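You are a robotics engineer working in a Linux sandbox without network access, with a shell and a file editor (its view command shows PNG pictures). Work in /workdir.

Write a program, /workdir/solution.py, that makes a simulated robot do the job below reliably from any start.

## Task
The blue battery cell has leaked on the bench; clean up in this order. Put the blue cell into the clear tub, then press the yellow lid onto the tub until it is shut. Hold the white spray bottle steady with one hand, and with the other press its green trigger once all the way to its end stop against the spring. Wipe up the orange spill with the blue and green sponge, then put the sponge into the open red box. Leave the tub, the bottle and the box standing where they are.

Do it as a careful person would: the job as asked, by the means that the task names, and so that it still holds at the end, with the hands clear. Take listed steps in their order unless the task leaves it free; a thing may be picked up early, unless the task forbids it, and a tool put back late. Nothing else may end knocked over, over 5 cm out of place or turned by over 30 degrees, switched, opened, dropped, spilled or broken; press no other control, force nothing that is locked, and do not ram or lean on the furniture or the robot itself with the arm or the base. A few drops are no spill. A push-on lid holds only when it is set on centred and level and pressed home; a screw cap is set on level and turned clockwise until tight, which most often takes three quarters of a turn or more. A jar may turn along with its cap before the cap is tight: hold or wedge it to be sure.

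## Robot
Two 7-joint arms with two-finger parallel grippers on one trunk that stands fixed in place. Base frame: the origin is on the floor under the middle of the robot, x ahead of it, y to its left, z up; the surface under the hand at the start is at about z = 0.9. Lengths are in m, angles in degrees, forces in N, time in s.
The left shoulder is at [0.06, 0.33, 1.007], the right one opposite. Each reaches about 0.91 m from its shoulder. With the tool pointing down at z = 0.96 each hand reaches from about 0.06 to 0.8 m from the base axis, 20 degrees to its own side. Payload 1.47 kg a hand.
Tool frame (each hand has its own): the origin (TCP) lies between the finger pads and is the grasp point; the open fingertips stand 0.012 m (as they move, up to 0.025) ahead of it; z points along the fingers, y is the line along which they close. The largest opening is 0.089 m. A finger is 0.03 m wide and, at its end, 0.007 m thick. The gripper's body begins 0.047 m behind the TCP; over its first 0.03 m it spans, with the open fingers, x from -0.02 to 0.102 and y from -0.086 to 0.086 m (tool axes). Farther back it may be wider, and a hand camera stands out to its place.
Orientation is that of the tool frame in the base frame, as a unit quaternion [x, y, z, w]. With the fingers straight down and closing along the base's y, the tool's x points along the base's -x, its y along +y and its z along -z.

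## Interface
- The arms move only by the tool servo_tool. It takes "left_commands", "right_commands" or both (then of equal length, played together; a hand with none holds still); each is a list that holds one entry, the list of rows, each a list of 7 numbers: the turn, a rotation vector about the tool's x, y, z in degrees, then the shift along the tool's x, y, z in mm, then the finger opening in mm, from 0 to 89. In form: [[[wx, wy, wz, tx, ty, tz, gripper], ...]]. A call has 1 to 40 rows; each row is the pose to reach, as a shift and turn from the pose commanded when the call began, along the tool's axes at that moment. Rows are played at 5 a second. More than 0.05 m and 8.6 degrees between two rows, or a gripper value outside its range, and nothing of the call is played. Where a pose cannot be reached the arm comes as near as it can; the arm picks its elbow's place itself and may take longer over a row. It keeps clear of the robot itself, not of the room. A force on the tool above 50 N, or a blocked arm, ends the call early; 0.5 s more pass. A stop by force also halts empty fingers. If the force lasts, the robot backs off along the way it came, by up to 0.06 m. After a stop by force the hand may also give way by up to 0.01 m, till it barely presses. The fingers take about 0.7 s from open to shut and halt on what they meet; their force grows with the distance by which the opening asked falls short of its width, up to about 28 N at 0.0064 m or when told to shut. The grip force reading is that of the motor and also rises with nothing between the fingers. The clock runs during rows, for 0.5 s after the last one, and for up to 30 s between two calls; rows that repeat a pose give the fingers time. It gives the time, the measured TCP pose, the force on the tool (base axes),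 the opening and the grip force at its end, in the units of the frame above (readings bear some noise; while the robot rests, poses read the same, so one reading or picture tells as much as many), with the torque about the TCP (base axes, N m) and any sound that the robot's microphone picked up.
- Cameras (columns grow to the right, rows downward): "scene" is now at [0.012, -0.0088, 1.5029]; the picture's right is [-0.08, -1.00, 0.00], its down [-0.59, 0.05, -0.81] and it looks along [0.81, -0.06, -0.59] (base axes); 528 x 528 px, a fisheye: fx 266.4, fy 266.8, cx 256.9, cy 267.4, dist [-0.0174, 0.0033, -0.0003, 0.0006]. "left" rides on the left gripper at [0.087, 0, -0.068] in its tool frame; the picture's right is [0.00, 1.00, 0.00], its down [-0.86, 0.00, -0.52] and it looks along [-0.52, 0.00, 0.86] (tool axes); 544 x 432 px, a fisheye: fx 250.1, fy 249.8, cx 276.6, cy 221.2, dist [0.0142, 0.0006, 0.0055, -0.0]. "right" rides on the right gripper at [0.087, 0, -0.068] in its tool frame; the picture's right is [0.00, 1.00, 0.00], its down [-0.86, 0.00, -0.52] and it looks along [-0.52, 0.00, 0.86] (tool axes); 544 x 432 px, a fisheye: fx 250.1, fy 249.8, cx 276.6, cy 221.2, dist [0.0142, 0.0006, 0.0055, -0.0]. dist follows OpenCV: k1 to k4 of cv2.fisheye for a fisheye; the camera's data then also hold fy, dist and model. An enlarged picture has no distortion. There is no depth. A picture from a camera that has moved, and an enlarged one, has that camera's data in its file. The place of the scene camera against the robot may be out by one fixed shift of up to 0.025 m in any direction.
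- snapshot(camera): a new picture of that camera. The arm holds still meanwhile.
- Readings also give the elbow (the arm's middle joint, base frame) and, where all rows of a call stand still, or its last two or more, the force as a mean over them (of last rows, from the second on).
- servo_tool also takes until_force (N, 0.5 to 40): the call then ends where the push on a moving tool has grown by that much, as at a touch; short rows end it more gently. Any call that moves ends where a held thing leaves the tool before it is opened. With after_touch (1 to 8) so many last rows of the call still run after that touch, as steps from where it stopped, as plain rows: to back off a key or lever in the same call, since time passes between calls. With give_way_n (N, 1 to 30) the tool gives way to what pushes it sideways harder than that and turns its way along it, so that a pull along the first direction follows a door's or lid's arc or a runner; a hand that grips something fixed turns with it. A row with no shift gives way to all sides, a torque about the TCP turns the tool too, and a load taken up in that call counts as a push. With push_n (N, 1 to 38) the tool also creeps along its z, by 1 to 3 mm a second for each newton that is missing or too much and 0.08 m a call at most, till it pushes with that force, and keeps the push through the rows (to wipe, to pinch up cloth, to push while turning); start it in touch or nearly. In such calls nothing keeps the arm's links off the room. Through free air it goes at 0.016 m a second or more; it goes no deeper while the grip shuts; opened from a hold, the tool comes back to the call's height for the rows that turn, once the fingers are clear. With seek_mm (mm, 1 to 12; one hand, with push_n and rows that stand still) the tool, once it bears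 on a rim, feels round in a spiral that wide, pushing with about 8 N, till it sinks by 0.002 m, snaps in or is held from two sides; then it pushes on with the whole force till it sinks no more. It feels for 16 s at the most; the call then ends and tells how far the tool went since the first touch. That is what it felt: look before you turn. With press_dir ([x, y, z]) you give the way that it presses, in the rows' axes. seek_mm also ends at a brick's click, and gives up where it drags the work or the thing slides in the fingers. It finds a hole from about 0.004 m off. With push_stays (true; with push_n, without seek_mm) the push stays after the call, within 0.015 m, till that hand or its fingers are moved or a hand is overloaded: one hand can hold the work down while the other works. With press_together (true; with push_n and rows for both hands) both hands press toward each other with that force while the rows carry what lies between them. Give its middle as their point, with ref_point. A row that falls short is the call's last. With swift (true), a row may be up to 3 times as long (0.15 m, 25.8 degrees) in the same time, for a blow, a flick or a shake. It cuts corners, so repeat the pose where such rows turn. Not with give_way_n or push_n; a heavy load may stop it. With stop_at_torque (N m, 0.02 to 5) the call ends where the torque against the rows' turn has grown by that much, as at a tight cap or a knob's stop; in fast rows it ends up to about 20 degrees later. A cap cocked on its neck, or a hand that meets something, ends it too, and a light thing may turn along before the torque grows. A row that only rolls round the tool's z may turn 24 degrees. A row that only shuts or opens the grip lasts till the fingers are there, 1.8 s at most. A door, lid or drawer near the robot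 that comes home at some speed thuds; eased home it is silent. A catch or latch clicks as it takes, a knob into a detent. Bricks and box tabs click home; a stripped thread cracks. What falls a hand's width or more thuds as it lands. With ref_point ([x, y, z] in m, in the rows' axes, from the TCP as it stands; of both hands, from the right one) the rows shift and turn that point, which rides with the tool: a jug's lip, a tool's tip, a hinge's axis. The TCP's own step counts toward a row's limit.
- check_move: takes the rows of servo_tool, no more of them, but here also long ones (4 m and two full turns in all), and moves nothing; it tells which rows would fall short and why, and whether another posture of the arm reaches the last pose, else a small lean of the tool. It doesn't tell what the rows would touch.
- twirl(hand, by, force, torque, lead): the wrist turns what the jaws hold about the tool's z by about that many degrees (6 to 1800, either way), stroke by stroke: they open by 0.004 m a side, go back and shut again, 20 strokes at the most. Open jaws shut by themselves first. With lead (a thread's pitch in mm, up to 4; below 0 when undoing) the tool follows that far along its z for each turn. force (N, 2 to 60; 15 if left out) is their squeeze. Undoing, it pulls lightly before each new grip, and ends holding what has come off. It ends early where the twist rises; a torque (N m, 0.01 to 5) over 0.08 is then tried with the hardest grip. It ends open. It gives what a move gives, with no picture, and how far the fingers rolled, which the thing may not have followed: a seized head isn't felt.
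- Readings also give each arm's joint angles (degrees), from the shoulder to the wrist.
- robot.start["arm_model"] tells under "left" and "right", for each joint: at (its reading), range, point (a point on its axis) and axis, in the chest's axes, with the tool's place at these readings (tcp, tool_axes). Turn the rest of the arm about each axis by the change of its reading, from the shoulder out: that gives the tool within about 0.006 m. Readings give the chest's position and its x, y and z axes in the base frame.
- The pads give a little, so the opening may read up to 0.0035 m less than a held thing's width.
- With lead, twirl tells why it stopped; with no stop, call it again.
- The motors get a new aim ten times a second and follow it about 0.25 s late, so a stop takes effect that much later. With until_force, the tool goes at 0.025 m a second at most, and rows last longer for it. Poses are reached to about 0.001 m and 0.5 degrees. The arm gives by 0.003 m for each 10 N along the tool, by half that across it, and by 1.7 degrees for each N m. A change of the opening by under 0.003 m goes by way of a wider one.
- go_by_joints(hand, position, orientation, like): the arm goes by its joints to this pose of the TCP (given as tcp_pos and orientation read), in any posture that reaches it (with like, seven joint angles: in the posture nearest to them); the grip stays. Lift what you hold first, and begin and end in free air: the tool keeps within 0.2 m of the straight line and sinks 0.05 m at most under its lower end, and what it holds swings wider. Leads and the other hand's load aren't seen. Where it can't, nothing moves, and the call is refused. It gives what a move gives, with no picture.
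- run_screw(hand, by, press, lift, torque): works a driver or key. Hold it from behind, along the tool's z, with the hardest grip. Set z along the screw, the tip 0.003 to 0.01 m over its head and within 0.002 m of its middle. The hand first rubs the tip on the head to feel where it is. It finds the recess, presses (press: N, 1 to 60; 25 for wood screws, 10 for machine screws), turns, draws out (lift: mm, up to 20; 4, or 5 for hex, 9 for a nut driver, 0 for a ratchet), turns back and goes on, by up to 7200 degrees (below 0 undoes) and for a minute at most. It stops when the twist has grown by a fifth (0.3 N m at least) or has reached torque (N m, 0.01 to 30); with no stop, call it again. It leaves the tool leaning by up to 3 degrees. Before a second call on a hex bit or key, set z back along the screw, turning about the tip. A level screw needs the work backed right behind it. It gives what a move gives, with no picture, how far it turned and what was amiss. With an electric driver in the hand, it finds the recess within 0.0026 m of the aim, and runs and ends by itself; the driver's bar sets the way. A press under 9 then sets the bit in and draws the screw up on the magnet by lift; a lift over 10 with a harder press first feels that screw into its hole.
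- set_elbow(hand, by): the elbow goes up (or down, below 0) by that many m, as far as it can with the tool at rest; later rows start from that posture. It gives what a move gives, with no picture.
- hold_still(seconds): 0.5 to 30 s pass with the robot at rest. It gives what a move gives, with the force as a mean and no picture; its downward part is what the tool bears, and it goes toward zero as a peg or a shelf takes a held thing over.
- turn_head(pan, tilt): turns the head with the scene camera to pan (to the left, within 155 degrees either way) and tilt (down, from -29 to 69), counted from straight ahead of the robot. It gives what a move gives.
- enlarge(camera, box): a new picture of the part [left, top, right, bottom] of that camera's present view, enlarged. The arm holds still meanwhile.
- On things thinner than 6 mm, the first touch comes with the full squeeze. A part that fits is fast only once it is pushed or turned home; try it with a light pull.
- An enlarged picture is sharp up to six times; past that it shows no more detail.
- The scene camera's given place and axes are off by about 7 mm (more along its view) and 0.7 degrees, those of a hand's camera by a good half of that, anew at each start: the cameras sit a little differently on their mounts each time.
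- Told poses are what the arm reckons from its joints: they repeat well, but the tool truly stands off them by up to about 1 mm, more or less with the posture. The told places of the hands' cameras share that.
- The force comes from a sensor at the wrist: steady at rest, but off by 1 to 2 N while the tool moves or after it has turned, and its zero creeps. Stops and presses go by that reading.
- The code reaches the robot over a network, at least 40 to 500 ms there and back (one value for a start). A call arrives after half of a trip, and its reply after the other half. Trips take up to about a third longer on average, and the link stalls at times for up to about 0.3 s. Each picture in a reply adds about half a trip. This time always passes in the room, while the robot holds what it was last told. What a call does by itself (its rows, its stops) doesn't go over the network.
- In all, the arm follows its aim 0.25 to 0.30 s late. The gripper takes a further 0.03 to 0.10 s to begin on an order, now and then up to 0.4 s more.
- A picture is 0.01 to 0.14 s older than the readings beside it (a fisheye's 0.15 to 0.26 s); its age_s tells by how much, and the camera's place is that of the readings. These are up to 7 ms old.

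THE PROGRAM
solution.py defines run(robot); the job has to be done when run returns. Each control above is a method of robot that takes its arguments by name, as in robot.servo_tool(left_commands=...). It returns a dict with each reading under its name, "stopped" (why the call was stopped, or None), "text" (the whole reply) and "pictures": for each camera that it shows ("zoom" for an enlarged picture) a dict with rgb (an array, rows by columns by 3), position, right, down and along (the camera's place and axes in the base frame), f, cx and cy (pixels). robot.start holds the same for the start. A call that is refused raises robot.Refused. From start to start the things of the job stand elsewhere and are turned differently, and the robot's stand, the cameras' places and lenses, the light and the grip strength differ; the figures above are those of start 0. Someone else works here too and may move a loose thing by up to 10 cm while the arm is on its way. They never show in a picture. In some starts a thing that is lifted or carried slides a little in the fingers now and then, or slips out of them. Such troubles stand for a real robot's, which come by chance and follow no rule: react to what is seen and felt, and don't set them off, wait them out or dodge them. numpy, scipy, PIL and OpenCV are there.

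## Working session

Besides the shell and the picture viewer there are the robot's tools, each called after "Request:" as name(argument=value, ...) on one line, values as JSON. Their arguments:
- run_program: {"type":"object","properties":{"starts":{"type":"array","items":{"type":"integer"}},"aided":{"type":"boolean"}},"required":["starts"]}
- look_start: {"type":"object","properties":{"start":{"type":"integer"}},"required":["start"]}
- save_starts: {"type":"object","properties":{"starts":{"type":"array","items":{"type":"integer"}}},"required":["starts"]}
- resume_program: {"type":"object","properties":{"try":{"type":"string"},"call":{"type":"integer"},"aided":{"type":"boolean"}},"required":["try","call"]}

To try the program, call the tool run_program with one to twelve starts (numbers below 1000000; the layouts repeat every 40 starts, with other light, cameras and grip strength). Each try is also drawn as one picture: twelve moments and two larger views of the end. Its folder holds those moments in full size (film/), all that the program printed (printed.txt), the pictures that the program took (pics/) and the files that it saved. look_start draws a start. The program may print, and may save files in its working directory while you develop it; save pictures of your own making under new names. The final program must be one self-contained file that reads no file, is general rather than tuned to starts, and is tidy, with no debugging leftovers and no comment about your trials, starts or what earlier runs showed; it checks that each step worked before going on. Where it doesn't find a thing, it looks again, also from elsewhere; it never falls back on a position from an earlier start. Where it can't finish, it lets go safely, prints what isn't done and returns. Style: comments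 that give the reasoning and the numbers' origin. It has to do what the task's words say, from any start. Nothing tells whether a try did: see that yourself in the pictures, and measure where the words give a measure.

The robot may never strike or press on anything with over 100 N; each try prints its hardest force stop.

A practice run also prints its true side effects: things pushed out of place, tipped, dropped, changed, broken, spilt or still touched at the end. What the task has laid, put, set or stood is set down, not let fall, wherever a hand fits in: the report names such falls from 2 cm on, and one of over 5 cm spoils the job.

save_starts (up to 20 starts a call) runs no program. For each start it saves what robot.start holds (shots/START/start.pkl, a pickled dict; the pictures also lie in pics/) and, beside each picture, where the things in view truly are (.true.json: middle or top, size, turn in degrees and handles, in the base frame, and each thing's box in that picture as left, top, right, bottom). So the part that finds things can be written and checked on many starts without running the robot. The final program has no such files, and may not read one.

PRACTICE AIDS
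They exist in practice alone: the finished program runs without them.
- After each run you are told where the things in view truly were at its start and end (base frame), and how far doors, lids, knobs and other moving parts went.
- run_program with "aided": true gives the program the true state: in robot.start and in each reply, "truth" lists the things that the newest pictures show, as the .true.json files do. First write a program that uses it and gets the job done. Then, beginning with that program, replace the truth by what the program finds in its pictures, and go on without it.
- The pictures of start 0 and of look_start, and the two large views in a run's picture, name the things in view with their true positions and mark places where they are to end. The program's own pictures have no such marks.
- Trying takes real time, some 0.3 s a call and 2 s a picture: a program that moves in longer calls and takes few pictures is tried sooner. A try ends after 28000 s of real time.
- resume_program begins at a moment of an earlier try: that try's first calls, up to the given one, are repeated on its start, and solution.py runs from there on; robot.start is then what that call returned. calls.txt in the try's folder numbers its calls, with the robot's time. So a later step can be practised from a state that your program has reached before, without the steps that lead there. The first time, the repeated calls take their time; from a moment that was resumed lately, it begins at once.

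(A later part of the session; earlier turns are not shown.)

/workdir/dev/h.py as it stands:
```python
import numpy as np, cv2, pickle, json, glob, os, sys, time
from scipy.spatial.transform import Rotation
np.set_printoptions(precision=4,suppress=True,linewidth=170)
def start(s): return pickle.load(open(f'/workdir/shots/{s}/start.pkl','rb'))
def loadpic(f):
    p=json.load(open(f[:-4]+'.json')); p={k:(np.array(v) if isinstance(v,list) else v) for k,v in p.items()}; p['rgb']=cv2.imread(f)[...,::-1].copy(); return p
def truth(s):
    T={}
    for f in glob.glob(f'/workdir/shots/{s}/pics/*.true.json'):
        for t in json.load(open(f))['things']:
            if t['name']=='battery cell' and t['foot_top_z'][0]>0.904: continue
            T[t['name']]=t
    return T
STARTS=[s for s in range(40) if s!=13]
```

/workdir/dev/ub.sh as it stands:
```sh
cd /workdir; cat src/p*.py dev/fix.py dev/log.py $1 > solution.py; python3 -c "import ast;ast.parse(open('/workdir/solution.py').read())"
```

```bash
cd /workdir && cat src/p74_spray.py src/p76_wipe.py src/p78_box.py src/p90_main.py dev/log.py dev/fix.py
```

```text
# ---------------------------------------------------------------- the spray

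TRIGGER = np.array([0.046, 0.0, 0.209])     # near the trigger's free end, in the bottle's axes
STROKE = 0.017                              # how far that point travels to the end stop


def hold_runs(bottle):
    """Holds close to the trigger's height, so that its push cannot tip the bottle: by the flat
    sides of the head, from any side that is square to them, or by the collar from behind."""
    tilt, roll = grid(np.arange(-60, 91, 15), (0, 180))
    head = tool(0 * tilt, tilt, roll), np.tile([-0.012, 0, 0.249], (len(tilt), 1)), np.abs(tilt - 20) / 150
    az, tilt, roll = grid((-30, -15, 15, 30), (75, 90), (0, 180))
    collar = tool(az, tilt, roll), np.tile([0, 0, 0.208], (len(az), 1)), 0.8 + np.abs(az) / 60
    R, pads, cost = (np.concatenate(both) for both in zip(head, collar))
    p, R = bottle.p + (pads - 0.013 * R[:, :, 2]) @ bottle.R.T, bottle.R @ R
    return [(p, R), (p - 0.07 * R[:, :, 2], R)], cost


def trigger_runs(bottle):
    """Shut fingers, flat, push the trigger back: with their tip where they come from the front,
    with their corner or their side where they come from the side."""
    slant, tilt, roll = grid(np.arange(-120, 121, 10), (90, 75, 60, 105), (90, -90))
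    R = bottle.R @ tool(180 + slant, tilt, roll)
    back = -bottle.R[:, 0]
    side = 0.015 * np.clip(np.abs(slant) / 40, 0, 1) * np.sign(R[:, :, 0] @ back)
    depth = tip_ahead(0.0) - 0.012 * np.clip((np.abs(slant) - 50) / 30, 0, 1)
    p = bottle.p + bottle.R @ TRIGGER - side[:, None] * R[:, :, 0] - depth[:, None] * R[:, :, 2]
    cost = (np.abs(slant) / 100) ** 3 + np.abs(tilt - 90) / 60
    return [(p + (STROKE + 0.004) * back, R), (p, R), (p - 0.035 * back, R)], cost


def choose_hold(job, bottle):
    """The hand and the hold that leave the other hand the best way to the trigger, or None."""
    options = []
    (holds, hold_cost), (pushes, push_cost) = hold_runs(bottle), trigger_runs(bottle)
    for hand in HANDS:
        if job.plan.reach(OTHER[hand], pushes, 0.0, push_cost, skip=("bottle",), other=None):
            for cost, i, postures in job.alone(hand, holds, 0.06, hold_cost, skip=("bottle",), keep=8):
                holder = np.concatenate(job.plan.body(hand, postures[0], 0.024))
                for more, _, _ in job.plan.reach(OTHER[hand], pushes, 0.0, push_cost, skip=("bottle",), other=holder):
                    options.append((cost + more, hand, i))
    return min(options, default=None)


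def push_trigger(job, hand):
    """One stroke. The spring takes 5 N at first and 10 N at the end, so 13 N after a full travel
    is the end stop. The holding hand works against what its own arm gives."""
    rig, holder, bottle = job.rig, OTHER[hand], job.things["bottle"]
    poses, cost = trigger_runs(bottle)
    back = -bottle.R[:, 0]
    rig.fingers(hand, 0.0)
    i = job.go(hand, job.plan.reach(hand, poses, 0.0, cost, skip=("bottle",)), "to the trigger")
    p, R = poses[1][0][i], poses[1][1][i]
    rig.move(hand, (p - 0.010 * back, R), speed=0.05, rest=3)
    zero, anchor, (steady, axes) = rig.force(hand), rig.pose(holder)[0], rig.aim[holder]
    depth, force, touch, against = -0.010, 0.0, None, 0.0
    while force < 13 and depth < 0.045:
        depth += 0.004 if force < 8.5 else 0.002
        against += 0.7 * (rig.pose(holder)[0] - anchor) @ back
        stopped = rig.rows({hand: [(p + depth * back, R, 0.0)] * 3, holder: [(steady - against * back, axes, 0.0)] * 3})
        force, apart = (zero - rig.force(hand)) @ back, (rig.pose(hand)[0] - rig.pose(holder)[0]) @ back
        touch = apart if touch is None and force > 2 else touch
        if stopped:
            break
    rig.rows({hand: [(p + d * back, R, 0.0) for d in np.linspace(depth, -0.035, 7)[1:]],
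              holder: [(steady - s * against * back, axes, 0.0) for s in (0.6, 0.3, 0, 0, 0, 0)]})
    if force < 13 or apart - touch < 0.011:
        raise Trouble(f"the trigger did not go to its stop: {force:.0f} N at the end")
    job.sprayed = True


def spray(job):
    if job.sprayed:      # only once, whatever went wrong afterwards
        return
    # Its white head hides the green parts from above, so it is looked at from two sides.
    job.inspect("bottle", slant=50, unlike=[job.inspect("bottle", slant=50)])
    choice = choose_hold(job, job.things["bottle"])
    if choice is None:
        raise Trouble("the two hands cannot both reach the bottle")
    _, hand, index = choice

    def runs(bottle):
        poses, cost = hold_runs(bottle)
        return poses, np.where(np.arange(len(cost)) == index, cost, np.inf)

    job.rig.fingers(hand, 0.06)
    (p, R), (over, _) = job.approach(hand, "bottle", runs, 0.06, ("bottle",))
    job.rig.move(hand, (over, R))
    job.rig.move(hand, p, until_force=4)
    try:
        if not 0.018 < job.rig.fingers(hand, 0.0) < 0.036:
            raise Trouble("the fingers did not close on the bottle's head")
        push_trigger(job, OTHER[hand])
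        job.park(OTHER[hand])
    finally:
        job.rig.fingers(hand, 0.06)
        job.rig.glide(hand, over, speed=0.08)

# ---------------------------------------------------------------- the spill

SWATH = np.array([0.030, 0.018])    # half length and half width of the part of the sponge that bears


def stroke_runs(job, held, spill):
    """Straight strokes over the spill, with the sponge turned any way, each cut to the longest
    piece on which the hand stays clear. Gives the runs (end, start, over the start), and which
    spill points each one covers."""
    yaw, axis, lane = grid(np.arange(0, 360, 15), (0, 1), np.arange(-0.06, 0.061, 0.01))
    axis = axis.astype(int)
    along, across = heading(yaw + 90 * axis), heading(yaw + 90 * axis + 90)
    middle = at_height(spill.mean(0), BENCH + 0.016) + lane[:, None] * across
    u = np.einsum("npk,nk->np", spill - middle[:, None], along)
    near = np.abs(np.einsum("npk,nk->np", spill - middle[:, None], across)) < SWATH[1 - axis][:, None]
    steps = np.linspace(np.where(near, u, 0).min(1) - 0.025, np.where(near, u, 0).max(1) + 0.025, 9).T
    p, R = holding(held, middle[:, None] + steps[..., None] * along[:, None], (turn(2, yaw) @ face_down(held))[:, None])
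    free = np.zeros(steps.shape, bool)
    useful = near.any(1)
    free[useful] = job.plan.hand_room(p[useful], R[useful], openings(held)[1], placed(FILLING["sponge"], held.p, held.R),
                                      ("bench", "sponge")) > 0.006
    length = np.zeros(steps.shape, int)
    for k in range(steps.shape[1]):
        length[:, k] = (length[:, k - 1] + 1) * free[:, k]
    rows, last = np.arange(len(yaw)), length.argmax(1)
    begin = np.minimum(last - length[rows, last] + 1, last)
    reach = SWATH[axis][:, None] - 0.005
    covered = near & (u > steps[rows, begin][:, None] - reach) & (u < steps[rows, last][:, None] + reach) & (last > begin)[:, None]
    return [(p[rows, last], R[:, 0]), (p[rows, begin], R[:, 0]), (p[rows, begin] + 0.04 * UP, R[:, 0])], covered


def best_stroke(job, hand, held, spill):
    poses, covered = stroke_runs(job, held, spill)
    cost = np.where(covered.any(1), 6 * (1 - covered.mean(1)), np.inf)
    found = job.alone(hand, poses, openings(held)[1], cost, 3, load=placed(FILLING["sponge"], held.p, held.R), skip=("bench", "sponge"))
    return found, poses, covered


def spill_left(job, hand):
    """What two looks from different sides show of the spill, within 2 cm of where it lay. Where
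    neither look reaches, it counts as still there."""
    middle, views, left = job.spill.mean(0), [], []
    for slant in (0, 20):
        views.append(job.face(hand, middle, "", slant, views))
        places, wet = find_spill(views[-1:], middle, 0.1, 0.004)
        left += [p for p in places[wet] if np.linalg.norm(job.spill - p, axis=1).min() < 0.02]
    shown = sum(view.sample(job.spill[None], "free")[0][0] for view in views)
    return np.reshape(left + list(job.spill[shown < 0.5]), (-1, 3))


def wipe(job):
    if not job.holder("sponge"):
        job.inspect("box")
        boxing = {hand: min(cost for cost, _ in boxing_grips(job, hand)) for hand in HANDS}

        def errand(hand, held):      # the other hand is to put it into the box
            strokes = best_stroke(job, hand, held, job.spill[::4])[0]
            return min(boxing[OTHER[hand]], boxing[hand] + 3, 12) + (strokes[0][0] if strokes else np.inf)

        job.inspect("sponge")
        pick(job, "sponge", *choose_grip(job, "sponge", errand))
    hand, left = job.holder("sponge"), job.spill
    for _ in range(4):
        while len(left):
            found, poses, covered = best_stroke(job, hand, job.held[hand], left)
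            if not found:
                break
            i = job.go(hand, found, "to the spill")
            (end, R), (start, _), (over, _) = [(p[i], R[i]) for p, R in poses]
            job.rig.move(hand, (over, R))
            job.check_hold(hand)
            if not job.lower(hand, start + 0.004 * UP, force=2.5, beyond=0.012):
                raise Trouble("the sponge did not touch the bench")
            z = job.rig.pose(hand)[0][2]
            job.rig.move(hand, at_height(end, z), at_height(start, z), speed=0.08)
            job.rig.move(hand, over)
            left = left[~covered[i]]
        left = spill_left(job, hand)
        if len(left) < 3:      # two points of 4 mm are within the pictures' noise
            return
    raise Trouble("some of the spill is left")

# ---------------------------------------------------------------- the sponge into the box

# Across the sponge's width the fingers have no room to open in the box. So the other hand takes it
# over across its thickness: from a long side, a corner or an end (degrees round from the side, and
# where the pads lie on it).
THICKNESS_GRIPS = [(0, 0.0, 0.019), (30, -0.025, 0.019), (55, -0.030, 0.017), (90, -0.034, 0.0)]
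HALF_TURNS = [np.eye(3), turn(0, 180), turn(1, 180), turn(2, 180)]      # these leave its shape as it is


def boxing_grips(job, hand):
    """The grips across the thickness, in the sponge's axes, with what it costs this hand to box it so."""
    options = []
    for angle, x, y in THICKNESS_GRIPS:
        for roll in (90, -90):
            R = tool(angle - 90, 90, roll)
            grip = np.array([x, y, 0]) - 0.012 * R[:, 2], R
            options.append((stow_cost(job, hand, in_hand("sponge", grip)), grip))
    return options


def choose_meeting(job, giver, offers):
    """The grip, of those offered with their costs, and the pose of the sponge in which both hands
    can hold it, low over the bench in front of the robot and with the fingers leaning toward each other."""
    taker, held, random = OTHER[giver], job.held[giver], np.random.default_rng(0)
    fist = placed(hand_spheres(job.rig.opening[giver]), -held.R.T @ held.p, held.R.T)
    options = []
    for cost, (p, R) in sorted(offers, key=lambda offer: offer[0]):
        for flip in HALF_TURNS:
            grip = flip @ p, flip @ R
            taken = in_hand("sponge", grip)
            wide = openings(taken)[0]
            room = min(gap(placed(hand_spheres(opening), *grip), fist) for opening in openings(taken)[:2])
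            if room < 0.003 or cost >= min(options, default=(np.inf,))[0] - 1:
                continue
            places = random.uniform((0.3, -0.15, BENCH + 0.1), (0.5, 0.15, BENCH + 0.35), (3000, 3))
            axes = Rotation.random(3000, random).as_matrix()
            (p1, R1), (p2, R2) = holding(held, places, axes), holding(taken, places, axes)
            across = np.array([0.3, -1 if giver == "left" else 1, -0.5])
            awkward = (2 - R1[:, :, 2] @ unit(across) - R2[:, :, 2] @ unit(across * (1, -1, 1)) + 3 * (places[:, 2] - BENCH - 0.1)
                       + np.maximum(0, 1 - room / 0.01) + np.where(job.bench.inside(places) > 0.03, cost, np.inf))
            for total, i, postures in job.plan.reach(giver, [(p1, R1), (p1 - 0.06 * R1[:, :, 2], R1)], OPEN, awkward, job.load(giver), other=None, keep=6):
                other = np.concatenate(job.plan.body(giver, postures[0], job.rig.opening[giver]))
                run = [(p2[i], R2[i]), (p2[i] - 0.06 * R2[i, :, 2], R2[i])]
                for more, _, _ in job.plan.reach(taker, run, wide, other=other, keep=1):
                    options.append((total + more, len(options), postures[0], grip))
    return first(sorted(options), "place where both hands can hold the sponge")[2:]


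def hand_over(job, giver, offers):
    taker, held = OTHER[giver], job.held[giver]
    job.park(taker)
    posture, grip = choose_meeting(job, giver, offers)
    job.go(giver, [(0, 0, [posture])], "to the other hand")
    job.check_hold(giver)
    p, R = job.rig.pose(giver)
    job.note(Thing("sponge", p + R @ held.p, R @ held.R))
    sponge, (wide, squeeze, _) = job.things["sponge"], openings(in_hand("sponge", grip))
    there, axes = sponge.p + sponge.R @ grip[0], sponge.R @ grip[1]
    try:
        job.rig.fingers(taker, wide)
        job.go(taker, job.plan.reach(taker, [(there, axes), (there - 0.06 * axes[:, 2], axes)], wide, skip=("sponge",)), "to the sponge")
        job.view(taker)
        job.check_hold(giver)
        job.rig.move(taker, (there, axes), until_force=5)
        job.take(taker, "sponge", squeeze)
        if not job.holds(taker):
            job.held[taker] = None
            job.rig.fingers(taker, wide)
            job.rig.move(taker, there - 0.06 * axes[:, 2])
            raise Trouble("the other hand did not get hold of the sponge")
    finally:
        job.plan.obstacles.pop("sponge", None)
    job.rig.fingers(giver, OPEN)
    job.held[giver] = None
    job.rig.move(giver, p - 0.06 * R[:, 2], speed=0.08)
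    job.view(giver)
    job.check_hold(taker)
    job.park(giver)


def sponge_in_box(job, view):
    """Whether a view from above has at least 12 square cm of the sponge's colours, half of its
    smallest face, in the box's opening, with no more than a tenth of that patch beyond the walls."""
    box = job.things["box"]
    places = sheet(box.middle(), 0.14, 0.002)
    patches, _ = ndimage.label(blur(sum(view.sample(places, "blue", "green")), 1) > 0.4)
    within = (np.abs((places - box.p) @ box.R)[..., :2] < (0.078, 0.053)).all(-1)
    sponge = np.isin(patches, patches[within]) & (patches > 0)
    return (sponge & within).sum() > max(300, 0.9 * sponge.sum())


def box_the_sponge(job):
    if not job.holder("sponge"):
        if sponge_in_box(job, job.inspect("box")):
            return
        job.inspect("sponge")
        pick(job, "sponge", *choose_grip(job, "sponge", lambda hand, held: float(hand == job.nearer(job.things["box"].p))))
    offers = {hand: boxing_grips(job, hand) for hand in HANDS}
    best = {hand: min(cost for cost, _ in offers[hand]) for hand in HANDS}
    for _ in range(2):
        hand = job.holder("sponge")
        taker, held = OTHER[hand], job.held[hand]
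        if stow_cost(job, hand, held) + 6 * (not by_thickness(held)) <= min(best[taker] + 1, best[hand] + 3):
            break
        # If only this hand gets to the box, the other takes the sponge in any way and hands it back.
        hand_over(job, hand, offers[taker] if best[taker] + 1 <= best[hand] + 3 else [(0.0, grip) for _, grip in offers[taker]])
    hand = job.holder("sponge")
    stow(job, hand)
    if not sponge_in_box(job, job.inspect("box", hand)):
        raise Trouble("the sponge is not in the box")

# ---------------------------------------------------------------- the whole job

# Each step, and the things that are looked for anew when it has gone wrong.
STEPS = [("look over the bench", survey, ()),
         ("put the cell into the tub", tub_the_cell, ("tub", "cell")),
         ("shut the tub", shut_the_tub, ("lid", "tub")),
         ("spray once", spray, ("bottle",)),
         ("wipe up the spill", wipe, ("box", "sponge")),
         ("put the sponge into the box", box_the_sponge, ("box", "sponge"))]


def recover(job, names):
    """After a mishap: notes what the hands have lost, takes them clear and looks for these things anew."""
    job.rig.call("hold_still", seconds=1.0)
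    for hand in HANDS:
        if job.held[hand] and not job.holds(hand):
            job.rig.fingers(hand, job.rig.width(hand) + 0.01)
            job.held[hand] = None
        job.back_off(hand)
    if names:
        for hand in HANDS:
            job.park(hand)
        views = [view for own in look_round(job).values() for view in own[::3]]
        for name in names:
            if not job.holder(name) and not (name == "tub" and lid_on_tub(job)):
                find_things(job, [name], views)


def persist(job, what, step, names=()):
    """Tries a step up to five times; every step takes up the work from where things stand."""
    for attempt in range(5):
        try:
            if attempt:
                recover(job, names)
            return step(job) or True
        except Trouble as trouble:
            print(f"While trying to {what}: {trouble}")
    return False


def stand_clear(job):
    """Sets down whatever is still in a hand, and parks both."""
    for hand in HANDS:
        if job.held[hand]:
            set_down(job, hand)
        job.back_off(hand)
    for hand in HANDS:
        job.park(hand)


def run(robot):
    job = Job(robot)
    todo = list(STEPS)
    while todo and persist(job, *todo[0]):
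        todo.pop(0)
    persist(job, "take the hands clear", stand_clear)
    print("Not done: " + "; ".join(what for what, *_ in todo) if todo else "All done.")
import pickle,time,traceback
np.set_printoptions(precision=4,suppress=True,linewidth=200)
LOG=open('log.txt','w'); SHOTS=[]; TRUTH={}; STATE={'n':0,'step':'start'}
def log(*a): print(*a,file=LOG,flush=True)
def upd(r):
    T=r.get('truth') or []
    for t in T:
        if t['name']=='tub lid' and 'tray' not in STATE: o,R=dev_frame(t); STATE['tray']=(o+R@[0.835,0.36,0])[:2]
    for t in T:
        if t['name']=='battery cell' and 0.9045<t['foot_top_z'][0]<0.912 and np.linalg.norm(np.array(t['centre'][:2])-STATE.get('tray',np.array(t['centre'][:2])))<0.13: continue
        o=TRUTH.get(t['name'])
        if o and (np.linalg.norm(np.array(o['centre'])-t['centre'])>0.0015 or o.get('now')!=t.get('now')): log('      moved',t['name'],o['centre'],'->',t['centre'],'tilt',t.get('tilt'),'yaw',t.get('yaw'),t.get('now',''))
        TRUTH[t['name']]=t
_call=Rig.call
def call(s,name,**a):
    r=_call(s,name,**a); STATE['n']+=1
    h=a.get('hand') or ('left' if 'left_commands' in a else 'right' if 'right_commands' in a else None)
    if h and h+'_tcp_pos' in r:
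        extra=[l for l in r['text'].split('\n') if not l.startswith(('t:','left_','right_','chest','head','left joints','right joints','stopped in'))]
        dq=np.abs(np.array(r[h+'_joint angles'])-a['like']).max().round() if 'like' in a else ''
        log(STATE['n'],name[:5],h[0],r['t'],r[h+'_tcp_pos'],'F',r[h+'_force'],'w',r[h+'_grip_width'],r[h+'_finger_force'],dq,(r['stopped'] or '')[:120],*extra)
    elif name!='hold_still': log(STATE['n'],name,a,len(SHOTS))
    upd(r); return r
Rig.call=call
_view=Job.view
def view(job,cam):
    v=_view(job,cam); v.index=len(SHOTS)
    SHOTS.append(dict(n=STATE['n'],cam=cam,step=STATE['step'],by=[f.name for f in traceback.extract_stack()[-6:-1]],truth=dict(TRUTH),mount=job.mount[cam],
        things={k:(t.p,t.R) for k,t in job.things.items()},
        state={k:v for k,v in job.rig.state.items() if k not in('pictures','truth','text')},held={h:(v.name,v.p,v.R) for h,v in job.held.items() if v}))
    pickle.dump(SHOTS,open('shots.pkl','wb')); return v
Job.view=view
_note=Job.note
def note(job,t):
    T=TRUTH.get(NAMES[t.name]); e=''
    if T: T=true_thing(t.name,T); e=f"err {np.round(1000*(t.p-T.p))} {wrap(azimuth(t.R[:,0])-azimuth(T.R[:,0]),180 if t.name=='sponge' else 360):.0f}"
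    log('   note',t.name,t.p,f'{azimuth(t.R[:,0]):.0f} up {t.R[2].round(1)}',e); _note(job,t)
Job.note=note
_persist=persist
def persist(job,what,step,names=()):
    STATE['step']=step.__name__; STATE['job']=job; log('==',step.__name__,f'cpu {time.process_time():.0f}')
    if step.__name__=='survey': upd(job.rig.robot.start)
    def logged(job):
        try: return step(job)
        except Trouble: log(traceback.format_exc()); raise
    return _persist(job,what,logged,names)
_find=Job.find
def find(job,name,views,middle,radius,*a):
    ok=_find(job,name,views,middle,radius,*a); log('   find',name,[getattr(v,'index',None) for v in views],radius,ok,f'q {match(job.things[name],views):.2f}' if name!='tub' and name in job.things else f"q {STATE.get('qt',0):.2f}"); return ok
Job.find=find
_ft=find_tub
def find_tub(*a):
    r=_ft(*a); STATE['qt']=r[1]; return r
def dev_frame(lid):
    """bench frame from the lid's truth: start-1 frame -> base"""
    R=turn(2,lid['yaw']+90); return at_height(lid['centre'],0)-R@np.array([0.42,0.3,0]),R
def dev_world(job,lid):
    o,R=dev_frame(lid)
    job.bench=Bench(o+R@np.array([0.7,0.15,0]),lid['yaw']+90,(0.4,0.7))
    O=job.plan.obstacles
    O['bench']=job.bench.solids()
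    O['clutter']=[b.moved(o,R) for b in (block((0.655,0.815),(-0.335,-0.105),(0.9,0.97)),block((0.76,0.815),(-0.33,-0.2),(0.9,1.03)),block((0.71,0.81),(-0.175,-0.125),(0.9,1.13)),
        block((0.76,0.92),(0.26,0.46),(0.9,0.98)),block((0.83,1.05),(0.55,0.8),(0.9,1.04)),block((1.03,1.1),(-0.55,0.02),(0.9,1.04)),block((0.57,0.79),(-0.53,-0.35),(0.9,0.925)),
        block((0.3,1.2),(-1.2,-0.6),(0,1.02)),block((0.75,1.3),(-1.2,-0.6),(0,2)),block((0.2,1.2),(0.9,1.5),(0,1.1)))]
def true_thing(name,t):
    if name=='sponge':
        C=np.array(t['corners']); e=C[1]-C[0]
        if np.linalg.norm(e[:2])<0.075: e=C[2]-C[1]
        return Thing(name,t['centre'],turn(2,azimuth(e)))
    foot=at_height(t['centre'],t['foot_top_z'][0] if name=='lid' else 0.9)
    if name=='cell': return Thing(name,t['centre'],np.eye(3) if t['tilt']<45 else turn(2,t['yaw'])@turn(1,90))
    if name=='bottle': return Thing(name,foot+0.0045*heading(t['yaw']),turn(2,t['yaw']+180))
    return Thing(name,foot,turn(2,t['yaw']) if name=='box' else np.eye(3))
NAMES={'cell':'battery cell','tub':'sample tub','lid':'tub lid','sponge':'cleaning sponge','box':'reject box','bottle':'spray bottle'}
```

```bash
cd /workdir && sh dev/ub.sh && cat dev/mock.py
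```

```text
# kinematic dry run of the planning on saved layouts: python3 mock.py [starts]   (env STEPS=...)
from h import *
import traceback
SRC=sorted(glob.glob('/workdir/src/p*.py'))
for f in SRC:
    if 'p9' not in f: exec(compile(open(f).read(),f,'exec'))
exec(open('/workdir/dev/fix.py').read())
SP=pickle.load(open('/workdir/dev/spills.pkl','rb'))
LIDS={0:(0.88,-0.2,90),21:(0.83,-0.25,90),8:(0.52,0.3,-90),31:(0.52,0.3,-90)}
class V0: pass
def _view(job,hand):
    v=V0(); p,R=job.rig.pose(hand); v.p=p+R@CAMERA; return v
Job.view=_view
Job.spot=lambda job,name,view,radius=0.1:0.0
def refine_edge(*a): pass
def spill_left(job,hand): job.face(hand,job.spill.mean(0)); return job.spill[:0]
def sponge_in_box(job,view): return np.linalg.norm((job.things['sponge'].p-job.things['box'].p)[:2])<0.06
class Done(Exception): pass
_pt=push_trigger
def push_trigger(j,h):
    try: _pt(j,h)
    except Done: j.rig.move(h,j.rig.pose(h)[0]+0.025*j.things['bottle'].R[:,0]); j.sprayed=True
class Bot:
    class Refused(Exception): pass
    def __init__(s,st): s.start=dict(st); s.st={k:v for k,v in st.items() if k not in('pictures','arm_model')}; s.st.update(stopped=None,text='snap'); s.legs=0; s.deg=0; s.nrows=0
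    def set(s,h,q):
        p,R=s.job.rig.arms[h].pose(q); s.st=dict(s.st); s.st[h+'_joint angles']=q; s.st[h+'_tcp_pos']=p; s.st[h+'_orientation']=Rotation.from_matrix(R).as_quat()
    def hold_still(s,seconds): return s.st
    def go_by_joints(s,hand,position,orientation,like):
        s.legs+=1; s.deg+=np.abs(np.array(like)-s.st[hand+'_joint angles']).max(); s.set(hand,np.array(like)); s.st['stopped']=None; return s.st
    def servo_tool(s,until_force=None,**k):
        if len([c for c in k if 'commands' in c])==2: raise Done()
        h='left' if 'left_commands' in k else 'right'; arm=s.job.rig.arms[h]; q=np.array(s.st[h+'_joint angles']); p0,R0=s.job.rig.aim[h]
        for r in k[h+'_commands'][0]:
            s.nrows+=1
            q,miss=arm.follow(q,p0+R0@np.array(r[3:6])/1000,R0@Rotation.from_rotvec(r[:3],degrees=True).as_matrix())
            if miss>0.002 or arm.slack(q)<0: s.warn.add(f'short:{s.step}')
        s.set(h,q); g=r[6]/1000; held=s.job.held[h]
        s.st[h+'_grip_width']=max(g,{'shut_the_tub':0.009,'tub_the_cell':0.018,'spray':0.024}.get(s.step,0.0))
        s.st[h+'_finger_force']=4
        s.st['stopped']='touch' if until_force in(1.5,2,2.5,22) else None
        return s.st
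def setup(n):
    T=truth(n); bot=Bot(start(n)); job=Job(bot); bot.job=job; bot.warn=set(); bot.step='survey'
    if n in LIDS: T['tub lid']={'centre':[*LIDS[n][:2],0.905],'yaw':LIDS[n][2],'foot_top_z':[0.9,0.909]}
    dev_world(job,T['tub lid'])
    for k,v in NAMES.items(): job.note(true_thing(k,T[v]))
    job.spill=SP[n][::2]
    for h in HANDS: bot.set(h,job.parking(h)[0][2][0]); job.rig.state=bot.st; job.rig.aim[h]=job.rig.pose(h)
    return bot,job
_ho=hand_over
def hand_over(job,giver,offers):
    _ho(job,giver,offers); h=job.held[OTHER[giver]]; p,R=job.rig.pose(OTHER[giver]); job.rig.robot.info.append(f'{giver[0]}>a{np.degrees(np.arcsin(abs(h.R[2,0])-1e-9)):.0f} z{p[2]:.2f}')
if __name__=='__main__':
  steps=os.environ.get('STEPS','tub_the_cell,shut_the_tub,spray,wipe,box_the_sponge').split(',')
  for n in [int(a) for a in sys.argv[1:]] or STARTS:
    t=time.time(); bot,job=setup(n); out=bot.info=[]
    for st in steps:
        bot.step=st; l=bot.legs
        try: globals()[st](job); out.append(f'{bot.legs-l}')
        except Trouble as e:
            out.append(f'[{st}: {e}]')
            for h in HANDS:
                if job.held[h]: job.held[h]=None
            for h in HANDS: bot.set(h,job.rest[h][0][2][0]); job.rig.state=bot.st; job.rig.aim[h]=job.rig.pose(h)
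    if 'box_the_sponge' in steps:
        b,g=job.things['box'],job.things['sponge']; rest,bey=settling(((g.p-b.p)@b.R)[None],(b.R.T@g.R)[None]); out.append('sink %.0f rest %.0f beyond %.0f'%(1000*(g.p[2]-.9-rest[0]),1000*rest[0],1000*bey[0]))
    print(n,*out,'deg',int(bot.deg),'rows',bot.nrows,bot.warn or '',f'{time.time()-t:.0f}s',flush=True)
```

Request:
run_program(starts=[1,2,3,4,5,7,9,10], aided=true)

```text
start 1: the program ran to its end; ended at 897 s after 543 calls; force stops 0; side effects: reject box lid was changed; cleaning sponge was let fall 3 cm into its place; picture: runs/014_start1/film.png
truly, at the start (base frame, m): battery cell middle [0.43, 0.075, 0.932], turned 102.0 degrees; sample tub middle [0.614, 0.265, 0.941], turned -109.0 degrees; spray bottle middle [0.485, -0.258, 1.035], turned -28.0 degrees; spray bottle trigger middle [0.452, -0.241, 1.125], turned to -0.0 degrees (shut 0.0, open 20.0); cleaning sponge middle [0.555, -0.15, 0.916]; reject box middle [0.793, 0.108, 0.93], turned 81.0 degrees; tub lid middle [0.42, 0.3, 0.905], turned -90.0 degrees
truly, at the end (base frame, m): sample tub middle [0.611, 0.27, 0.941], turned -107.0 degrees; spray bottle middle [0.486, -0.26, 1.035], turned -26.0 degrees; spray bottle trigger middle [0.453, -0.244, 1.125], turned to -0.0 degrees (shut 0.0, open 20.0); reject box middle [0.79, 0.105, 0.93], turned 83.0 degrees
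truly, parts that move: spray bottle trigger turns from 0 (shut) to 20 (open) degrees: -0 at the start, -0 to 20 on the way, -0 at the end; reject box lid turns from 0 (shut) to 105 (open) degrees: 105 at the start, 5.7 to 105 on the way, 5.7 at the end; contact arm turns from 0 (shut) to 108 (open) degrees: 108 at the start, 108 to 108 on the way, 108 at the end; mode dial turns from -55 (shut) to 55 (open) degrees: -0 at the start, -0 to -0 on the way, -0 at the end; start button slides from 0 (shut) to 4 (open) mm: -0 at the start, -0 to -0 on the way, -0 at the end; analyser power switch turns from 9 (shut) to -9 (open) degrees: 9 at the start, 9 to 9 on the way, 9 at the end; upper bench drawer slides from 0 (shut) to 290 (open) mm: 0 at the start, 0 to 0 on the way, 0 at the end; lower bench drawer slides from 0 (shut) to 290 (open) mm: 0 at the start, 0 to 0 on the way, 0 at the end
While trying to put the sponge into the box: stopped in row 2 (left hand): the force on the tool changed by as much as was asked; the commanded pose now lies on the row's line, as far along as the tool got
While trying to put the sponge into the box: the sponge is not in the box
While trying to put the sponge into the box: the sponge is not where it was
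While trying to put the sponge into the box: the sponge is not where it was
While trying to put the sponge into the box: the sponge is not where it was
Not done: put the sponge into the box

start 2: the program ran to its end; ended at 519 s after 264 calls; force stops 0; side effects: none; picture: runs/014_start2/film.png
truly, at the start (base frame, m): battery cell middle [0.453, 0.161, 0.932], turned -11.0 degrees; sample tub middle [0.566, 0.295, 0.941], turned -142.0 degrees; spray bottle middle [0.523, -0.303, 1.035], turned -119.0 degrees; spray bottle trigger middle [0.541, -0.271, 1.125], turned to -0.0 degrees (shut 0.0, open 20.0); cleaning sponge middle [0.575, -0.115, 0.916]; reject box middle [0.899, 0.003, 0.93], turned -43.0 degrees; contact arm middle [0.726, -0.2, 1.075], turned to 108.0 degrees (shut 0.0, open 108.0); tub lid middle [0.37, 0.25, 0.905], turned -90.0 degrees; mode dial middle [0.66, -0.285, 0.962], turned to -0.0 degrees (shut -55.0, open 55.0)
truly, at the end (base frame, m): sample tub middle [0.564, 0.289, 0.941], turned -141.0 degrees; spray bottle middle [0.524, -0.306, 1.035], turned -120.0 degrees; spray bottle trigger middle [0.543, -0.275, 1.125], turned to -0.0 degrees (shut 0.0, open 20.0); cleaning sponge middle [0.887, 0.009, 0.936]; reject box middle [0.899, 0.003, 0.93], turned -43.0 degrees
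truly, parts that move: spray bottle trigger turns from 0 (shut) to 20 (open) degrees: -0 at the start, -0 to 20 on the way, -0 at the end; contact arm turns from 0 (shut) to 108 (open) degrees: 108 at the start, 108 to 108 on the way, 108 at the end; mode dial turns from -55 (shut) to 55 (open) degrees: -0 at the start, -0 to -0 on the way, -0 at the end; start button slides from 0 (shut) to 4 (open) mm: -0 at the start, -0 to -0 on the way, -0 at the end; analyser power switch turns from 9 (shut) to -9 (open) degrees: 9 at the start, 9 to 9 on the way, 9 at the end; upper bench drawer slides from 0 (shut) to 290 (open) mm: 0 at the start, 0 to 0 on the way, 0 at the end; lower bench drawer slides from 0 (shut) to 290 (open) mm: 0 at the start, 0 to 0 on the way, 0 at the end; air valve turns from 90 (shut) to 0 (open) degrees: 0 at the start, 0 to 0 on the way, 0 at the end
All done.

start 3: the program ran to its end; ended at 472 s after 296 calls; force stops 0; side effects: none; picture: runs/014_start3/film.png
truly, at the start (base frame, m): battery cell middle [0.682, 0.079, 0.932], turned 126.0 degrees; sample tub middle [0.725, 0.321, 0.941], turned 115.0 degrees; spray bottle middle [0.603, -0.341, 1.035], turned -2.0 degrees; spray bottle trigger middle [0.567, -0.34, 1.125], turned to -0.0 degrees (shut 0.0, open 20.0); cleaning sponge middle [0.673, -0.253, 0.916]; reject box middle [0.886, -0.022, 0.93], turned 142.0 degrees; tub lid middle [0.52, 0.2, 0.905], turned -90.0 degrees
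truly, at the end (base frame, m): sample tub middle [0.723, 0.313, 0.941], turned 116.0 degrees; spray bottle middle [0.605, -0.341, 1.035], turned 0.0 degrees; spray bottle trigger middle [0.568, -0.342, 1.125], turned to -0.0 degrees (shut 0.0, open 20.0); cleaning sponge middle [0.873, -0.009, 0.936]; reject box middle [0.886, -0.022, 0.93], turned 142.0 degrees
truly, parts that move: spray bottle trigger turns from 0 (shut) to 20 (open) degrees: -0 at the start, -0 to 20 on the way, -0 at the end; contact arm turns from 0 (shut) to 108 (open) degrees: 108 at the start, 108 to 108 on the way, 108 at the end; mode dial turns from -55 (shut) to 55 (open) degrees: -0 at the start, -0 to -0 on the way, -0 at the end; start button slides from 0 (shut) to 4 (open) mm: -0 at the start, -0 to -0 on the way, -0 at the end; reject box lid turns from 0 (shut) to 105 (open) degrees: 105 at the start, 105 to 105 on the way, 105 at the end; analyser power switch turns from 9 (shut) to -9 (open) degrees: 9 at the start, 9 to 9 on the way, 9 at the end; bench scale tare button slides from 0 (shut) to 2 (open) mm: -0 at the start, -0 to -0 on the way, -0 at the end; sprung contact pin slides from 0 (shut) to 3 (open) mm: -0 at the start, -0 to -0 on the way, -0 at the end
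While trying to spray once: the bottle is not where it was
All done.

start 4: the program ran to its end; ended at 554 s after 340 calls; force stops 0; side effects: none; picture: runs/014_start4/film.png
truly, at the start (base frame, m): battery cell middle [0.525, 0.083, 0.932], turned 62.0 degrees; sample tub middle [0.725, 0.225, 0.941], turned 5.0 degrees; spray bottle middle [0.543, -0.425, 1.035], turned 73.0 degrees; spray bottle trigger middle [0.532, -0.461, 1.125], turned to -0.0 degrees (shut 0.0, open 20.0); cleaning sponge middle [0.663, 0.062, 0.916]; reject box middle [0.822, -0.037, 0.93], turned 148.0 degrees; tub lid middle [0.47, 0.25, 0.905], turned -90.0 degrees
truly, at the end (base frame, m): sample tub middle [0.719, 0.227, 0.941], turned 9.0 degrees; spray bottle middle [0.544, -0.426, 1.035], turned 73.0 degrees; spray bottle trigger middle [0.533, -0.461, 1.125], turned to -0.0 degrees (shut 0.0, open 20.0); cleaning sponge middle [0.811, -0.04, 0.92]; reject box middle [0.821, -0.038, 0.93], turned 149.0 degrees
truly, parts that move: spray bottle trigger turns from 0 (shut) to 20 (open) degrees: -0 at the start, -0 to 20 on the way, -0 at the end; sprung contact pin slides from 0 (shut) to 3 (open) mm: -0 at the start, -0 to -0 on the way, -0 at the end; contact arm turns from 0 (shut) to 108 (open) degrees: 108 at the start, 108 to 108 on the way, 108 at the end; reject box lid turns from 0 (shut) to 105 (open) degrees: 105 at the start, 105 to 105 on the way, 105 at the end; mode dial turns from -55 (shut) to 55 (open) degrees: -0 at the start, -0 to -0 on the way, -0 at the end; start button slides from 0 (shut) to 4 (open) mm: -0 at the start, -0 to -0 on the way, -0 at the end; analyser power switch turns from 9 (shut) to -9 (open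) degrees: 9 at the start, 9 to 9 on the way, 9 at the end; upper bench drawer slides from 0 (shut) to 290 (open) mm: 0 at the start, 0 to 0 on the way, 0 at the end
While trying to spray once: the bottle is not where it was
All done.

start 5: the program ran to its end; ended at 799 s after 483 calls; force stops 0; side effects: pad was dropped, not set down; cleaning sponge was let fall 13 cm into its place; picture: runs/014_start5/film.png
truly, at the start (base frame, m): battery cell middle [0.437, 0.22, 0.932], turned 27.0 degrees; sample tub middle [0.646, 0.462, 0.941], turned 141.0 degrees; spray bottle middle [0.373, -0.206, 1.035], turned -168.0 degrees; spray bottle trigger middle [0.409, -0.198, 1.125], turned to -0.0 degrees (shut 0.0, open 20.0); cleaning sponge middle [0.607, 0.118, 0.916]; reject box middle [0.814, 0.129, 0.93], turned 86.0 degrees; tub lid middle [0.42, 0.3, 0.905], turned -90.0 degrees; reject box lid middle [0.744, 0.134, 1.015], turned to 105.0 degrees (shut 0.0, open 105.0); contact arm middle [0.776, -0.15, 1.075], turned to 108.0 degrees (shut 0.0, open 108.0); mode dial middle [0.71, -0.235, 0.962], turned to -0.0 degrees (shut -55.0, open 55.0)
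truly, at the end (base frame, m): sample tub middle [0.636, 0.465, 0.941], turned 139.0 degrees; spray bottle middle [0.372, -0.206, 1.035], turned -168.0 degrees; spray bottle trigger middle [0.408, -0.198, 1.125], turned to -0.0 degrees (shut 0.0, open 20.0); cleaning sponge middle [0.496, -0.103, 0.916]; reject box middle [0.813, 0.126, 0.93], turned 88.0 degrees
truly, parts that move: spray bottle trigger turns from 0 (shut) to 20 (open) degrees: -0 at the start, -0 to 20 on the way, -0 at the end; reject box lid turns from 0 (shut) to 105 (open) degrees: 105 at the start, 103.5 to 105 on the way, 105 at the end; contact arm turns from 0 (shut) to 108 (open) degrees: 108 at the start, 108 to 108 on the way, 108 at the end; mode dial turns from -55 (shut) to 55 (open) degrees: -0 at the start, -0 to -0 on the way, -0 at the end; sprung contact pin slides from 0 (shut) to 3 (open) mm: -0 at the start, -0 to -0 on the way, -0 at the end; start button slides from 0 (shut) to 4 (open) mm: -0 at the start, -0 to -0 on the way, -0 at the end; analyser power switch turns from 9 (shut) to -9 (open) degrees: 9 at the start, 9 to 9 on the way, 9 at the end; upper bench drawer slides from 0 (shut) to 290 (open) mm: 0 at the start, 0 to 0 on the way, 0 at the end
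While trying to put the sponge into the box: stopped in row 2 (left hand): the force on the tool changed by as much as was asked; the commanded pose now lies on the row's line, as far along as the tool got
While trying to put the sponge into the box: stopped in row 2 (left hand): the force on the tool changed by as much as was asked; the commanded pose now lies on the row's line, as far along as the tool got
While trying to put the sponge into the box: stopped in row 2 (left hand): the force on the tool changed by as much as was asked; the commanded pose now lies on the row's line, as far along as the tool got
While trying to put the sponge into the box: stopped in row 2 (left hand): the force on the tool changed by as much as was asked; the commanded pose now lies on the row's line, as far along as the tool got
While trying to put the sponge into the box: stopped in row 3 (left hand): the force on the tool changed by as much as was asked; the commanded pose now lies on the row's line, as far along as the tool got
Not done: put the sponge into the box

start 7: the program ran to its end; ended at 405 s after 232 calls; force stops 0; side effects: cleaning sponge was let fall 3 cm into its place; picture: runs/014_start7/film.png
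truly, at the start (base frame, m): battery cell middle [0.271, 0.394, 0.932], turned -22.0 degrees; sample tub middle [0.25, 0.868, 0.941], turned -36.0 degrees; spray bottle middle [0.657, 0.296, 1.035], turned 60.0 degrees; spray bottle trigger middle [0.639, 0.264, 1.125], turned to -0.0 degrees (shut 0.0, open 20.0); cleaning sponge middle [0.349, 0.368, 0.916]; reject box middle [0.534, 0.581, 0.93], turned 116.0 degrees; reject box lid middle [0.471, 0.55, 1.015], turned to 105.0 degrees (shut 0.0, open 105.0); tub lid middle [0.156, 0.58, 0.905], turned -45.0 degrees
truly, at the end (base frame, m): sample tub middle [0.241, 0.87, 0.941], turned -38.0 degrees; spray bottle middle [0.658, 0.296, 1.035], turned 61.0 degrees; spray bottle trigger middle [0.64, 0.264, 1.125], turned to -0.0 degrees (shut 0.0, open 20.0); cleaning sponge middle [0.524, 0.596, 0.92]; reject box middle [0.534, 0.581, 0.93], turned 116.0 degrees; reject box lid middle [0.471, 0.55, 1.015], turned to 105.0 degrees (shut 0.0, open 105.0)
truly, parts that move: spray bottle trigger turns from 0 (shut) to 20 (open) degrees: -0 at the start, -0 to 20 on the way, -0 at the end; reject box lid turns from 0 (shut) to 105 (open) degrees: 105 at the start, 105 to 105 on the way, 105 at the end; contact arm turns from 0 (shut) to 108 (open) degrees: 108 at the start, 108 to 108 on the way, 108 at the end; upper bench drawer slides from 0 (shut) to 290 (open) mm: 0 at the start, 0 to 0 on the way, 0 at the end; lower bench drawer slides from 0 (shut) to 290 (open) mm: 0 at the start, 0 to 0 on the way, 0 at the end; lift down button slides from 0 (shut) to 4 (open) mm: -0 at the start, -0 to -0 on the way, -0 at the end; mode dial turns from -55 (shut) to 55 (open) degrees: -0 at the start, -0 to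 -0 on the way, -0 at the end; bench scale tare button slides from 0 (shut) to 2 (open) mm: -0 at the start, -0 to -0 on the way, -0 at the end
All done.

start 9: the program ran to its end; ended at 393 s after 243 calls; force stops 0; side effects: cleaning sponge was let fall 3 cm into its place; picture: runs/014_start9/film.png
truly, at the start (base frame, m): battery cell middle [0.548, 0.186, 0.932], turned -174.0 degrees; sample tub middle [0.665, 0.376, 0.941], turned 125.0 degrees; spray bottle middle [0.521, -0.428, 1.035], turned -14.0 degrees; spray bottle trigger middle [0.486, -0.419, 1.125], turned to -0.0 degrees (shut 0.0, open 20.0); cleaning sponge middle [0.468, -0.184, 0.916]; reject box middle [0.693, 0.072, 0.93], turned -170.0 degrees; tub lid middle [0.47, 0.25, 0.905], turned -90.0 degrees
truly, at the end (base frame, m): sample tub middle [0.66, 0.379, 0.941], turned 126.0 degrees; spray bottle middle [0.521, -0.426, 1.035], turned -10.0 degrees; spray bottle trigger middle [0.485, -0.419, 1.125], turned to -0.0 degrees (shut 0.0, open 20.0); cleaning sponge middle [0.68, 0.067, 0.92]; reject box middle [0.693, 0.072, 0.93], turned -170.0 degrees
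truly, parts that move: spray bottle trigger turns from 0 (shut) to 20 (open) degrees: -0 at the start, -0 to 20 on the way, -0 at the end; reject box lid turns from 0 (shut) to 105 (open) degrees: 105 at the start, 105 to 105 on the way, 105 at the end; sprung contact pin slides from 0 (shut) to 3 (open) mm: -0 at the start, -0 to -0 on the way, -0 at the end; contact arm turns from 0 (shut) to 108 (open) degrees: 108 at the start, 108 to 108 on the way, 108 at the end; mode dial turns from -55 (shut) to 55 (open) degrees: -0 at the start, -0 to -0 on the way, -0 at the end; start button slides from 0 (shut) to 4 (open) mm: -0 at the start, -0 to -0 on the way, -0 at the end; analyser power switch turns from 9 (shut) to -9 (open) degrees: 9 at the start, 9 to 9 on the way, 9 at the end; bench scale tare button slides from 0 (shut) to 2 (open) mm: -0 at the start, -0 to -0 on the way, -0 at the end
All done.

start 10: the program ran to its end; ended at 797 s after 422 calls; force stops 0; side effects: none; picture: runs/014_start10/film.png
truly, at the start (base frame, m): battery cell middle [0.283, 0.093, 0.932], turned -169.0 degrees; sample tub middle [0.497, 0.123, 0.941], turned -118.0 degrees; spray bottle middle [0.263, -0.001, 1.035], turned -154.0 degrees; spray bottle trigger middle [0.296, 0.015, 1.125], turned to -0.0 degrees (shut 0.0, open 20.0); cleaning sponge middle [0.391, -0.215, 0.916]; reject box middle [0.775, 0.094, 0.93], turned -98.0 degrees; contact arm middle [0.676, -0.15, 1.075], turned to 108.0 degrees (shut 0.0, open 108.0); tub lid middle [0.32, 0.3, 0.905], turned -90.0 degrees; mode dial middle [0.61, -0.235, 0.962], turned to -0.0 degrees (shut -55.0, open 55.0); start button middle [0.6, -0.303, 0.955], slid to -0.0 (shut 0.0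, open 0.004); cell analyser middle [0.635, -0.22, 0.961], turned -90.0 degrees; analyser power switch middle [0.652, -0.303, 0.956], turned to 9.0 degrees (shut 9.0, open -9.0)
truly, at the end (base frame, m): sample tub middle [0.495, 0.134, 0.941], turned -120.0 degrees; spray bottle middle [0.262, -0.004, 1.035], turned -149.0 degrees; spray bottle trigger middle [0.294, 0.015, 1.125], turned to -0.0 degrees (shut 0.0, open 20.0); cleaning sponge middle [0.777, 0.111, 0.936]; reject box middle [0.775, 0.094, 0.93], turned -98.0 degrees
truly, parts that move: spray bottle trigger turns from 0 (shut) to 20 (open) degrees: -0 at the start, -0 to 20 on the way, -0 at the end; contact arm turns from 0 (shut) to 108 (open) degrees: 108 at the start, 108 to 108 on the way, 108 at the end; mode dial turns from -55 (shut) to 55 (open) degrees: -0 at the start, -0 to -0 on the way, -0 at the end; start button slides from 0 (shut) to 4 (open) mm: -0 at the start, -0 to -0 on the way, -0 at the end; analyser power switch turns from 9 (shut) to -9 (open) degrees: 9 at the start, 9 to 9 on the way, 9 at the end; sprung contact pin slides from 0 (shut) to 3 (open) mm: -0 at the start, -0 to -0 on the way, -0 at the end; reject box lid turns from 0 (shut) to 105 (open) degrees: 105 at the start, 105 to 105 on the way, 105 at the end; bench scale tare button slides from 0 (shut) to 2 (open) mm: -0 at the start, -0 to -0 on the way, -0 at the end
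While trying to look over the bench: not found: cell
While trying to look over the bench: not found: cell
While trying to spray once: the bottle is not where it was
All done.
```

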